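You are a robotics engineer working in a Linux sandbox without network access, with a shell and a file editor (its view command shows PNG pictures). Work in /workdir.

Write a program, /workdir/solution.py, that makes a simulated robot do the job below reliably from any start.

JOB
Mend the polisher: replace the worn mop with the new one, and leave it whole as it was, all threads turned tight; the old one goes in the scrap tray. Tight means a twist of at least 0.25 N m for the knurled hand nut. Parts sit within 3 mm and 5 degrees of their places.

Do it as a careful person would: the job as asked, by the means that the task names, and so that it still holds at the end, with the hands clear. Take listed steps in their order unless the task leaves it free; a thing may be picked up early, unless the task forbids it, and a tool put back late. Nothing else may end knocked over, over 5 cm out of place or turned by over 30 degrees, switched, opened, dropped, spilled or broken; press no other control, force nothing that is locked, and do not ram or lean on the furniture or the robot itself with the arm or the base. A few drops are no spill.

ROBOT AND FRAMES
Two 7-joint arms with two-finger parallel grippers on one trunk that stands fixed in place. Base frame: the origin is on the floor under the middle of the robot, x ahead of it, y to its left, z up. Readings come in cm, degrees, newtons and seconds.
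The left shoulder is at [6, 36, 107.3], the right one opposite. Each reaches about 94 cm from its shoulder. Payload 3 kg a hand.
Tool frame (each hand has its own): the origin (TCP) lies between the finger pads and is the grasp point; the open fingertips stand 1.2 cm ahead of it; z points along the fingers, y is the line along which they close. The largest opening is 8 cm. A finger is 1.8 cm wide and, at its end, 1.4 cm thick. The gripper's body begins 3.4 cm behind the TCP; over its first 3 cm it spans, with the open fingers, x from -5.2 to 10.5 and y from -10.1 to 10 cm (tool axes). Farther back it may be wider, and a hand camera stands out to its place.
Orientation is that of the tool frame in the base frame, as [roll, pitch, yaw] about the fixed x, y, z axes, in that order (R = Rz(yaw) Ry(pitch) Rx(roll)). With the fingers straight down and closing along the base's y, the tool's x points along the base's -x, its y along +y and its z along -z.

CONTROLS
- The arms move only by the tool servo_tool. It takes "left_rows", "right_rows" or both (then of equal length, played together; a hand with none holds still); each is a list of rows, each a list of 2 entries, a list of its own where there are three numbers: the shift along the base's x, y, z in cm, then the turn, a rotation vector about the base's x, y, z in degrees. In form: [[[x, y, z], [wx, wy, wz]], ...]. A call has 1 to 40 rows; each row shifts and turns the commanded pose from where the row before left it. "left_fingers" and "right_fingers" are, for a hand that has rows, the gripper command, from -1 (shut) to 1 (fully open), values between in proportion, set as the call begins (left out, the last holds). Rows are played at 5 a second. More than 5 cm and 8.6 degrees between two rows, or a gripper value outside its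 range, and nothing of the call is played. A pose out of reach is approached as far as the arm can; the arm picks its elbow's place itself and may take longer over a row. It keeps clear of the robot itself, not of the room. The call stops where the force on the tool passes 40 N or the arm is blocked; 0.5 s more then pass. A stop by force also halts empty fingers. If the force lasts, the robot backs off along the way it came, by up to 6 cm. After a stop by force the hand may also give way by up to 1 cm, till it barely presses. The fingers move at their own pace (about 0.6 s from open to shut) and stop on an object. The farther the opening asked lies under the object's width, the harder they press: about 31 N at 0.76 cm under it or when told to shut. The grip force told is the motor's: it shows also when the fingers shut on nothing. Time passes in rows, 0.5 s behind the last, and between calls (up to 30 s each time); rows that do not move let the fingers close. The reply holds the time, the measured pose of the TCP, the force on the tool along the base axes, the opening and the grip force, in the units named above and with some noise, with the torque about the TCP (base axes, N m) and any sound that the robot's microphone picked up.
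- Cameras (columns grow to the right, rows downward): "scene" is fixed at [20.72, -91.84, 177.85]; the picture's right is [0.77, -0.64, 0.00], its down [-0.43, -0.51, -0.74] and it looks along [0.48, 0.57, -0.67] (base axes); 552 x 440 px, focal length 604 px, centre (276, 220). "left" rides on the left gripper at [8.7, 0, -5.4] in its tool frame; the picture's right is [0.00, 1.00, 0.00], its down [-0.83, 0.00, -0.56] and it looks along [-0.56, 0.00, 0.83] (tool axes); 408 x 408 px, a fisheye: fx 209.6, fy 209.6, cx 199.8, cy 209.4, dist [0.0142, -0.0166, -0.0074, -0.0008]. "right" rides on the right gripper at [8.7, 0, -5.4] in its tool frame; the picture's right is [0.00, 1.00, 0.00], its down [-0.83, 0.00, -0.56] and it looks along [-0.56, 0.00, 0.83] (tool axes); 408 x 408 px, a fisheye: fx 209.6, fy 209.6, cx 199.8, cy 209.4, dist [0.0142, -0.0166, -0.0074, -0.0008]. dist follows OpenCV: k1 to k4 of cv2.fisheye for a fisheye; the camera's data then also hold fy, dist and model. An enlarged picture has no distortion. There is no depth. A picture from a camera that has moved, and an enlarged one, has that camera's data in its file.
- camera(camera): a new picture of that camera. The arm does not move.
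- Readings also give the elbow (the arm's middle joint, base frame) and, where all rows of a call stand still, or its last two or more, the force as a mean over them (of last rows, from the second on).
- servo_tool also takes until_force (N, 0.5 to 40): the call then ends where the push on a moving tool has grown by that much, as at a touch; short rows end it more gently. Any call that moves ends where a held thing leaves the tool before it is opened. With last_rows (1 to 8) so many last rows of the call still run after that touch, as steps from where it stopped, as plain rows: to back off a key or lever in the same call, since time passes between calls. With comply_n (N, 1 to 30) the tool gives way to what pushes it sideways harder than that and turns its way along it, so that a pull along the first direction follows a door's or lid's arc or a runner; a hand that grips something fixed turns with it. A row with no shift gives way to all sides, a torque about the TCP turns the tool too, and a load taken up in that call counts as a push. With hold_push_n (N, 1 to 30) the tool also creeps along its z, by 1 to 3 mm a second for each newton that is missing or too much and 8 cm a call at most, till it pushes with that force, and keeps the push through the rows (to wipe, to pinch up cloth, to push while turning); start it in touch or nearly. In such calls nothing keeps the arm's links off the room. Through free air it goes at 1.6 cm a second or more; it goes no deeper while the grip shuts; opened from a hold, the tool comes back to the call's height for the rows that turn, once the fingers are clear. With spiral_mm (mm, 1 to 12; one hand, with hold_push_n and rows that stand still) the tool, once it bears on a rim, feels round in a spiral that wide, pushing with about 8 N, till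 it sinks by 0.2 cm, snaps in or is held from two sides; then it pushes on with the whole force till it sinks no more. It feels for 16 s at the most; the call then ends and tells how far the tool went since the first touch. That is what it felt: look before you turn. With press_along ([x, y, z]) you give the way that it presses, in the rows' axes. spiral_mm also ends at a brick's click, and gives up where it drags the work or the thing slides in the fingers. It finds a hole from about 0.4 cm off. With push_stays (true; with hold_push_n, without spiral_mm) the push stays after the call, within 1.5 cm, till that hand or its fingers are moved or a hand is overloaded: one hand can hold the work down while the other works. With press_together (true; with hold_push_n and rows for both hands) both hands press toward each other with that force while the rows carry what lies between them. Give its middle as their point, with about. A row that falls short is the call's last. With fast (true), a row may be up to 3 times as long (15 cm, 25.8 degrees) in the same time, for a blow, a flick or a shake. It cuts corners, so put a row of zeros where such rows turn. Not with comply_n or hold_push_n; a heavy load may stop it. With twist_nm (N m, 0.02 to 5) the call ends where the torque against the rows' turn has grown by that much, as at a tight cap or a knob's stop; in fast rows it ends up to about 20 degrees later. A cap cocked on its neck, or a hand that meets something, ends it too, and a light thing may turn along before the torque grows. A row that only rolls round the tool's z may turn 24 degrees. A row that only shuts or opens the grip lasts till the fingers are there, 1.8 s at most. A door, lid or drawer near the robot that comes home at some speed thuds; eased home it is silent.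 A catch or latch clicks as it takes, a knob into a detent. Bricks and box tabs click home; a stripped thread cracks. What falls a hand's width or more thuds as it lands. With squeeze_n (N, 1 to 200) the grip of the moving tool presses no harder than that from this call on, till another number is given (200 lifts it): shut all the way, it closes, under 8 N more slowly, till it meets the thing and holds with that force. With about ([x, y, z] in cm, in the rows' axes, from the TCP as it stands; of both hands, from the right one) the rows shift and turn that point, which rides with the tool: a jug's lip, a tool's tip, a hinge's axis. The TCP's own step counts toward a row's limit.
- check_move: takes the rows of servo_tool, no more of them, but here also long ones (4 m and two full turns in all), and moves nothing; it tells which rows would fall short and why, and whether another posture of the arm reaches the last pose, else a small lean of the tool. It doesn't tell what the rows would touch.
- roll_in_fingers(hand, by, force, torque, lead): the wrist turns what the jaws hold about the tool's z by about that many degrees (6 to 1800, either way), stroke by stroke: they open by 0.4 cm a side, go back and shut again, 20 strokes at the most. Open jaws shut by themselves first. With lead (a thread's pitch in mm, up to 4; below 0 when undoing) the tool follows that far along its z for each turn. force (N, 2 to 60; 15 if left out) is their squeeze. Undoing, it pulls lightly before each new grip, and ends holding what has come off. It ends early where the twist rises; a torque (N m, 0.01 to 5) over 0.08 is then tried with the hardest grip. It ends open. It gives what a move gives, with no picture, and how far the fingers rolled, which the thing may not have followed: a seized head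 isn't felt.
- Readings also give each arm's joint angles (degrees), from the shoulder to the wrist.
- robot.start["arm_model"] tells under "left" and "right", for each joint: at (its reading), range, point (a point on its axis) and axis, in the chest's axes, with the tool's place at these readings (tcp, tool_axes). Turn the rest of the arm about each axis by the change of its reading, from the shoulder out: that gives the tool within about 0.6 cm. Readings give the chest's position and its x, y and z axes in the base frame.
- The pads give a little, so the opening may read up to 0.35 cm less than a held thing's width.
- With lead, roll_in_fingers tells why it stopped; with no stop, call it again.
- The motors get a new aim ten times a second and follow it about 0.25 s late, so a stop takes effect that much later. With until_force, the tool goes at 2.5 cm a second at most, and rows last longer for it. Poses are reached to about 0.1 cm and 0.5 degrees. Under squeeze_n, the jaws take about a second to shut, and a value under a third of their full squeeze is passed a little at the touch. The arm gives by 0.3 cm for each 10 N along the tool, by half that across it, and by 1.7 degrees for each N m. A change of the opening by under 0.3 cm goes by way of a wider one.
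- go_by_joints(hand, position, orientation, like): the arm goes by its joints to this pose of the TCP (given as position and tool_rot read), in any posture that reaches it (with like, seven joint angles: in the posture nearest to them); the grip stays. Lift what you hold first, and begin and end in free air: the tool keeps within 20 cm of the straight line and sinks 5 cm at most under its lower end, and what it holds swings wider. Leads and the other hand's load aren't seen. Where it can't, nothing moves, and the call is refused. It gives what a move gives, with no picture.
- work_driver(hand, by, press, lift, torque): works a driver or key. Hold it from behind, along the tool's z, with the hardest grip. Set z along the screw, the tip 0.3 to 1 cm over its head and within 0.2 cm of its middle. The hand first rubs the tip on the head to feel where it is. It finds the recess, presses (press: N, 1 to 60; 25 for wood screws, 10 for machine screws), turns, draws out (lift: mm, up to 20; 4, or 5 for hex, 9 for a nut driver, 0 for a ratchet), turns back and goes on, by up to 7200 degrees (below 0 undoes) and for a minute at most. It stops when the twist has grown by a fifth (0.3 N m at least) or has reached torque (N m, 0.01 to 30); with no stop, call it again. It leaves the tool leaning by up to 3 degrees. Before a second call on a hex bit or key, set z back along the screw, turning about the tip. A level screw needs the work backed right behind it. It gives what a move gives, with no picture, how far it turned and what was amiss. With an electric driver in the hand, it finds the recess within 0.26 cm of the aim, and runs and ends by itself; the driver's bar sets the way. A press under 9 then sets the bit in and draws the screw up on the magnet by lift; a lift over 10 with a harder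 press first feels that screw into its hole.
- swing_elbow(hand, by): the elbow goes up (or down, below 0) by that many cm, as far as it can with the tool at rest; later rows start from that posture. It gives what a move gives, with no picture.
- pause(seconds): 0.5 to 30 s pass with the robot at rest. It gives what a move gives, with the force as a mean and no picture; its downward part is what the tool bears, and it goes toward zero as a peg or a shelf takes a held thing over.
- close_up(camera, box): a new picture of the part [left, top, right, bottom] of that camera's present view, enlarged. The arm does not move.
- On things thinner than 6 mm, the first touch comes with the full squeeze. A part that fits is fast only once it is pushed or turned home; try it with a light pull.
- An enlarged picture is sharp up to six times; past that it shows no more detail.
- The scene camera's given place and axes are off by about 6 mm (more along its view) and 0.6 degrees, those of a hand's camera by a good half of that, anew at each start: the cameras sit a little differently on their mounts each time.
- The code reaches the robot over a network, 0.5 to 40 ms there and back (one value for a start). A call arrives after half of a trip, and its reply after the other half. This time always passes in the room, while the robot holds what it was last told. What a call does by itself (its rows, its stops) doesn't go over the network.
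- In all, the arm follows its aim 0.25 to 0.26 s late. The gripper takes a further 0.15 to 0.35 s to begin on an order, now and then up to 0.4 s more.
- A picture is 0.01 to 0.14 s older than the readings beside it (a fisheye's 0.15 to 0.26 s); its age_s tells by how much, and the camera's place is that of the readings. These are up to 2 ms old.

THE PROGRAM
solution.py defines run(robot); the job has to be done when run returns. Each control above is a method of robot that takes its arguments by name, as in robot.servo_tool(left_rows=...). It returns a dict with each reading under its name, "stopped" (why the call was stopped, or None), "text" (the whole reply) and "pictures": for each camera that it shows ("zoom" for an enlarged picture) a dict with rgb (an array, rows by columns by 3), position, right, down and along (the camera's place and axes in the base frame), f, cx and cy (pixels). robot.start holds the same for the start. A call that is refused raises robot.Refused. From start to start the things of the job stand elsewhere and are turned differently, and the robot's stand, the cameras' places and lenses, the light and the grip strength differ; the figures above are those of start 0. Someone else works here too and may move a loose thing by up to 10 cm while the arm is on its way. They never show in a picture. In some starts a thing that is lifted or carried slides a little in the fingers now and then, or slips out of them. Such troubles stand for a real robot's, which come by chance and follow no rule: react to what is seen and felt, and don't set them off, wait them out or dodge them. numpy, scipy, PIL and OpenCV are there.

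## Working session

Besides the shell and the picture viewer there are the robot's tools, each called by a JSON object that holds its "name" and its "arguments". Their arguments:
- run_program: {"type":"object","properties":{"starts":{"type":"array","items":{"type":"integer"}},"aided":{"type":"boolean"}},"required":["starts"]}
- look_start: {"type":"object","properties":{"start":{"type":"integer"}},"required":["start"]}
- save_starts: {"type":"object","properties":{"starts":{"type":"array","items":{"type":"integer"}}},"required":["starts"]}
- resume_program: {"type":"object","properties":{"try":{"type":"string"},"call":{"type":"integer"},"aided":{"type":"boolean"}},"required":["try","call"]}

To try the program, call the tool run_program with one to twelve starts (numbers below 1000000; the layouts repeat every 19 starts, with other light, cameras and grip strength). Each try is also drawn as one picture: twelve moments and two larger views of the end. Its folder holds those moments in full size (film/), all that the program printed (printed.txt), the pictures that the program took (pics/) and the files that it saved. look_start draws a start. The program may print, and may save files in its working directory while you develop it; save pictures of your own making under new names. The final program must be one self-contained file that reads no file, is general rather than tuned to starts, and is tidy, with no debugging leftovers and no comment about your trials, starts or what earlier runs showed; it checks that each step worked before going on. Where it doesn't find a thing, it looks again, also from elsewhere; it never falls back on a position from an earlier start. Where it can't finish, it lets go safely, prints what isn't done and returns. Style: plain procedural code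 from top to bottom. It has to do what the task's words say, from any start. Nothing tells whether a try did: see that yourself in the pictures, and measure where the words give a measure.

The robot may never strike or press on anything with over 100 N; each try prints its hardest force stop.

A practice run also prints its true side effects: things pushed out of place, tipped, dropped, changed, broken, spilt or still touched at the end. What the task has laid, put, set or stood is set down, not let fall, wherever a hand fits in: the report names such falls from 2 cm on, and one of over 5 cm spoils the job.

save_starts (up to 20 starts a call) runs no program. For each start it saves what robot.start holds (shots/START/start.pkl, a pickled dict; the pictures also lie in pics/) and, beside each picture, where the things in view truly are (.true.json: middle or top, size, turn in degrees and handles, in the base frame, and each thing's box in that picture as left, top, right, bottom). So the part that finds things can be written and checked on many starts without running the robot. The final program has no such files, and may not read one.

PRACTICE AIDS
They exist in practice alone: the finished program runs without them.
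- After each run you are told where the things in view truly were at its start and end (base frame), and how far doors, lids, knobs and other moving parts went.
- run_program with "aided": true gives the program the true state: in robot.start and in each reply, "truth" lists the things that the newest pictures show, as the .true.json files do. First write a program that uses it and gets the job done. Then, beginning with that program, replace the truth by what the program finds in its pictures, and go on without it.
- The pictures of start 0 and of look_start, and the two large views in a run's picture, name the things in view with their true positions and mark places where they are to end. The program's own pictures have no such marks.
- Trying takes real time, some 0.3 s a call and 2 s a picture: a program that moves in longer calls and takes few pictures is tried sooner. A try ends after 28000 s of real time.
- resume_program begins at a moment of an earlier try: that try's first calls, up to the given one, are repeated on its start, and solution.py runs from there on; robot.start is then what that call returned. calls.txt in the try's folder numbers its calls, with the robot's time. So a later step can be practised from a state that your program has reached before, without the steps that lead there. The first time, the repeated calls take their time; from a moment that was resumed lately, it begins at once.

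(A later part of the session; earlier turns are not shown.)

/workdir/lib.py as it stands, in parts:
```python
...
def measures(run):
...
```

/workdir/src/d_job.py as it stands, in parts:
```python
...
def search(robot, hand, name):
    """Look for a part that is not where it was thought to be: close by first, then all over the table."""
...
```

View /tmp/m.png

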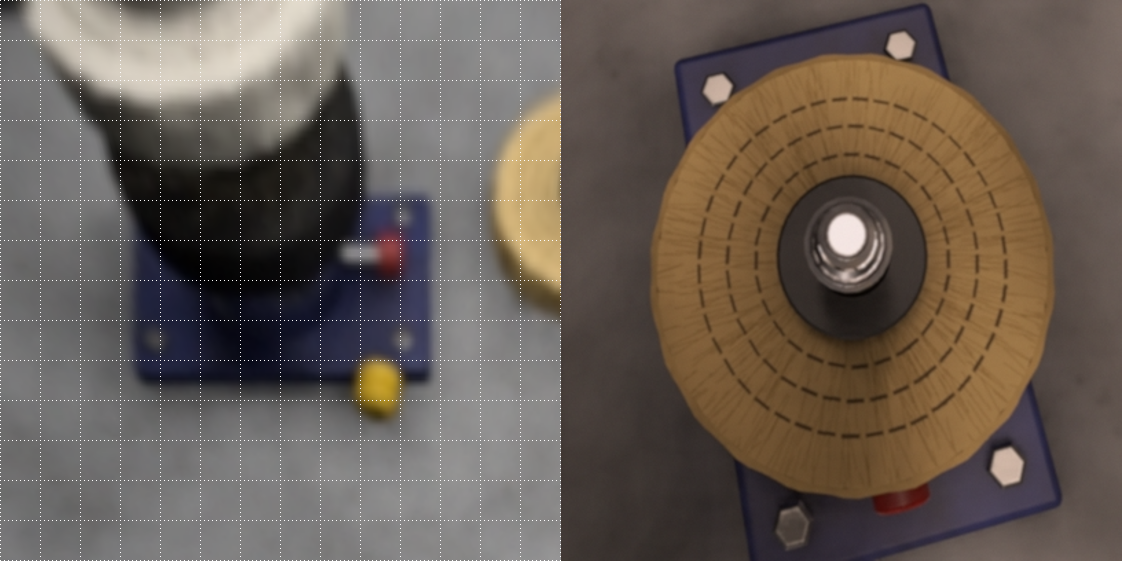

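```bash
cd /workdir && python - <<'EOF'
exec(open('/workdir/lib.py').read())
import collections
S=collections.defaultdict(list); Z=collections.defaultdict(list)
for run in sorted(glob.glob('runs/018_*')):
    if run[-2:] in ('16','24'): continue
    for n,hand,name,p,d,cl,co in measures(run):
        h=p[2]-74
        where='table' if h<1 else 'held' if h>19 else 'seat'
        S[name,where].append((cl,co))
    L=open(run+'/log.txt').read()
    for m in re.finditer(r'# seated (.*?) \[(.*?)\]',L): Z[m[1]].append(float(m[2].split()[2]))
    print(run[-7:], 'rolls', len(re.findall(r"'by': -540",L)), len(re.findall(r"'by': 540",L)), re.search(r'# in tray.*',L)[0])
for k in sorted(S):
    a=np.array(S[k]); print(k,len(a),'clear',np.sort(a[:,0])[[0,1,2,len(a)//2]],'colour',np.sort(a[:,1])[[0,1,2,len(a)//2]])
for k in Z: print(k,np.array(Z[k]))
EOF
tail -22 runs/018_start10/log.txt | grep -v '!!' | sed -E "s/'//g" | cut -c1-190
```

```text
start10 rolls 5 5 # in tray [84.8  23.18 74.42] [84.73 23.09 74.42]
start12 rolls 5 5 # in tray [84.96 23.23 74.43] [84.81 22.92 74.43]
start13 rolls 5 5 # in tray [85.17 22.82 74.4 ] [84.93 22.77 74.4 ]
start14 rolls 5 5 # in tray [84.82 22.94 74.43] [84.82 22.91 74.43]
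start15 rolls 5 5 # in tray [84.88 22.73 74.41] [84.89 22.82 74.41]
start20 rolls 5 5 # in tray [84.82 23.04 74.47] [84.73 22.89 74.47]
start30 rolls 5 5 # in tray [85.1  28.29 74.42] [85.   28.36 74.42]
start36 rolls 5 5 # in tray [85.09 27.99 74.42] [84.85 27.96 74.42]
start37 rolls 5 5 # in tray [84.79 23.1  74.42] [84.72 22.98 74.42]
_start8 rolls 5 5 # in tray [84.58 22.56 74.45] [84.55 22.77 74.45]
('clamp flange', 'held') 20 clear [0.53 0.54 0.55 0.57] colour [0.94 0.95 0.95 0.97]
('clamp flange', 'seat') 10 clear [0.53 0.53 0.53 0.56] colour [0.91 0.92 0.95 0.97]
('clamp flange', 'table') 12 clear [0.15 0.44 0.45 0.47] colour [0.95 0.96 0.96 0.97]
('cotton mop', 'held') 20 clear [0.49 0.53 0.53 0.58] colour [0.58 0.61 0.64 0.68]
('cotton mop', 'seat') 10 clear [0.65 0.65 0.65 0.7 ] colour [0.87 0.88 0.92 0.95]
('cotton mop', 'table') 10 clear [0.64 0.66 0.67 0.72] colour [0.98 0.99 0.99 1.  ]
('end cap', 'held') 21 clear [0.58 0.59 0.59 0.6 ] colour [0.83 0.9  0.9  0.94]
('end cap', 'seat') 10 clear [0.55 0.55 0.56 0.57] colour [0.92 0.94 0.96 0.98]
('end cap', 'table') 11 clear [0.15 0.55 0.56 0.56] colour [0.   0.95 0.95 0.98]
('hand nut', 'held') 20 clear [0.41 0.48 0.48 0.5 ] colour [0.62 0.72 0.74 0.84]
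('hand nut', 'seat') 10 clear [0.57 0.57 0.57 0.58] colour [0.89 0.92 0.92 0.93]
('hand nut', 'table') 10 clear [0.52 0.52 0.52 0.53] colour [0.89 0.91 0.92 0.93]
('new mop', 'held') 10 clear [0.46 0.46 0.47 0.49] colour [0.48 0.48 0.49 0.55]
('new mop', 'seat') 10 clear [0.61 0.62 0.62 0.66] colour [0.95 0.97 0.98 0.98]
('new mop', 'table') 10 clear [0.54 0.57 0.58 0.64] colour [0.99 0.99 0.99 1.  ]
('spacer', 'held') 20 clear [0.68 0.69 0.7  0.72] colour [0.85 0.86 0.86 0.88]
('spacer', 'seat') 10 clear [0.62 0.62 0.62 0.65] colour [0.79 0.83 0.84 0.92]
('spacer', 'table') 10 clear [0.64 0.65 0.66 0.67] colour [0.97 0.98 0.99 0.99]
('worn mop', 'held') 10 clear [0.6  0.61 0.62 0.62] colour [0.62 0.63 0.65 0.67]
('worn mop', 'table') 24 clear [0.11 0.17 0.45 0.53] colour [0.19 0.28 0.67 0.81]
new mop [ 0.08  0.11  0.08  0.03  0.09 -0.01  0.41  0.01 -0.01  0.02]
spacer [-0.01 -0.01 -0.06  0.01  0.02  0.02 -0.   -0.01  0.01 -0.01]
cotton mop [ 0.08  0.08  0.09  0.08  0.05  0.04  0.08  0.08 -0.01 -0.03]
clamp flange [-0.    0.02 -0.01 -0.02  0.03  0.03  0.02 -0.    0.03  0.03]
hand nut [0.03 0.08 0.06 0.07 0.05 0.05 0.06 0.07 0.06 0.08]
end cap [-0.01  0.19 -0.02 -0.01 -0.01 -0.02 -0.01 -0.03 -0.03 -0.01]
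445 r 1075.3 [78.61, -18.99, 92.96] [-179.9, 0.2, 179.9] F [-8.0, -0.4, 13.3] Tz 0.01 w 2.12 37.8 q7 14.0 {rows: 11, until_force: 20}  heard: snap
# seated end cap [ 0.01  0.1  -0.01]
446 r 1076.5 [78.61, -18.99, 92.96] [-179.9, 0.2, 179.9] F [-7.07, 0.09, 13.11] Tz 0.04 w 2.12 38.2 q7 14.0 {rows: 3} 
447 r 1077.6 [78.61, -18.99, 92.96] [-179.9, 0.2, 179.9] F [-6.73, -0.05, 11.9] Tz 0.03 w 2.12 38.5 q7 14.0 {rows: 3} 
448 r 1078.7 [78.61, -18.99, 92.96] [-179.9, 0.2, 179.9] F [-6.21, 0.34, 10.27] Tz 0.03 w 2.12 38.1 q7 14.0 {rows: 3} 
449 r 1079.8 [78.61, -19.0, 92.96] [-179.9, 0.2, 179.9] F [-2.49, 2.1, 7.74] Tz 0.01 w 2.12 38.2 q7 13.9 {rows: 3} 
450 r 1080.9 [78.61, -19.0, 92.96] [180.0, 0.2, 179.9] F [-1.77, 2.36, 6.39] Tz 0.03 w 2.12 37.8 q7 13.9 {rows: 3} 
451 r 1082.0 [78.61, -19.0, 92.96] [180.0, 0.2, 179.9] F [-2.26, 2.2, 6.3] Tz 0.0 w 2.12 38.1 q7 13.9 {rows: 3} 
452 r 1083.1 [78.61, -18.99, 92.96] [-179.9, 0.1, 179.9] F [-4.48, 0.78, 5.44] Tz 0.0 w 2.12 38.5 q7 14.0 {rows: 3} 
453 r 1084.2 [78.61, -18.99, 92.96] [-179.9, 0.1, 179.9] F [-3.84, 0.76, 4.19] Tz 0.05 w 2.12 38.0 q7 14.0 {rows: 3} 
454 r 1085.4 [78.61, -18.99, 92.96] [-179.9, 0.1, 179.9] F [-3.19, 1.57, 2.51] Tz 0.03 w 2.12 38.0 q7 14.0 {rows: 3} 
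455 r 1086.5 [78.62, -18.99, 92.96] [-179.9, 0.1, 179.9] F [-2.83, 1.27, 1.0] Tz -0.02 w 2.12 37.8 q7 14.0 {rows: 3} 
456 r 1087.6 [78.62, -18.99, 92.96] [-179.9, 0.0, 179.9] F [-2.89, 1.52, 0.85] Tz 0.0 w 2.12 38.4 q7 14.0 {rows: 3} 
457 r 1088.7 [78.62, -19.0, 92.96] [-179.9, 0.0, 179.8] F [-1.5, 2.36, -2.51] Tz -0.03 w 2.12 37.7 q7 14.0 {rows: 3} 
458 r 1090.8 [78.63, -19.08, 93.14] [180.0, 0.0, 179.9] F [0.09, 0.5, -0.71] Tz 0.02 w 7.99 0.0 q7 13.9 {rows: 4, fingers: 1.0} 
459 r 1093.7 [78.65, -19.14, 98.54] [180.0, 0.0, 179.8] F [0.9, 0.6, -0.4] Tz -0.01 w 7.99 0.1 q7 13.8 {rows: 7, until_force: 10} 
460 close_up
# measure end cap [ 78.58 -19.09  91.52] [-0.05  0.01  0.  ] 0.56 0.98
461 r 1094.8 [78.6, -19.11, 104.47] [180.0, 0.0, 179.8] F [-0.2, 0.5, -1.1] Tz 0.0 w 7.99 0.0 q7 13.8 {rows: 3} 
462 r 1096.6 [62.62, -29.04, 104.66] [180.0, 0.1, 179.8] F [0.1, 0.0, 0.4] Tz -0.01 w 7.99 0.1 q7 7.2 {rows: 6} 
463 r 1097.5 [62.7, -29.1, 104.46] [180.0, 0.0, -179.7] F [0.3, -0.7, -0.4] Tz 0.0 w 7.99 0.0 q7 6.6 {rows: 2} 
464 r 1098.4 [62.56, -29.11, 104.53] [180.0, 0.0, 179.8] F [-0.2, -1.1, 0.5] Tz -0.01 w 7.99 0.1 q7 7.2 {rows: 2} 
```

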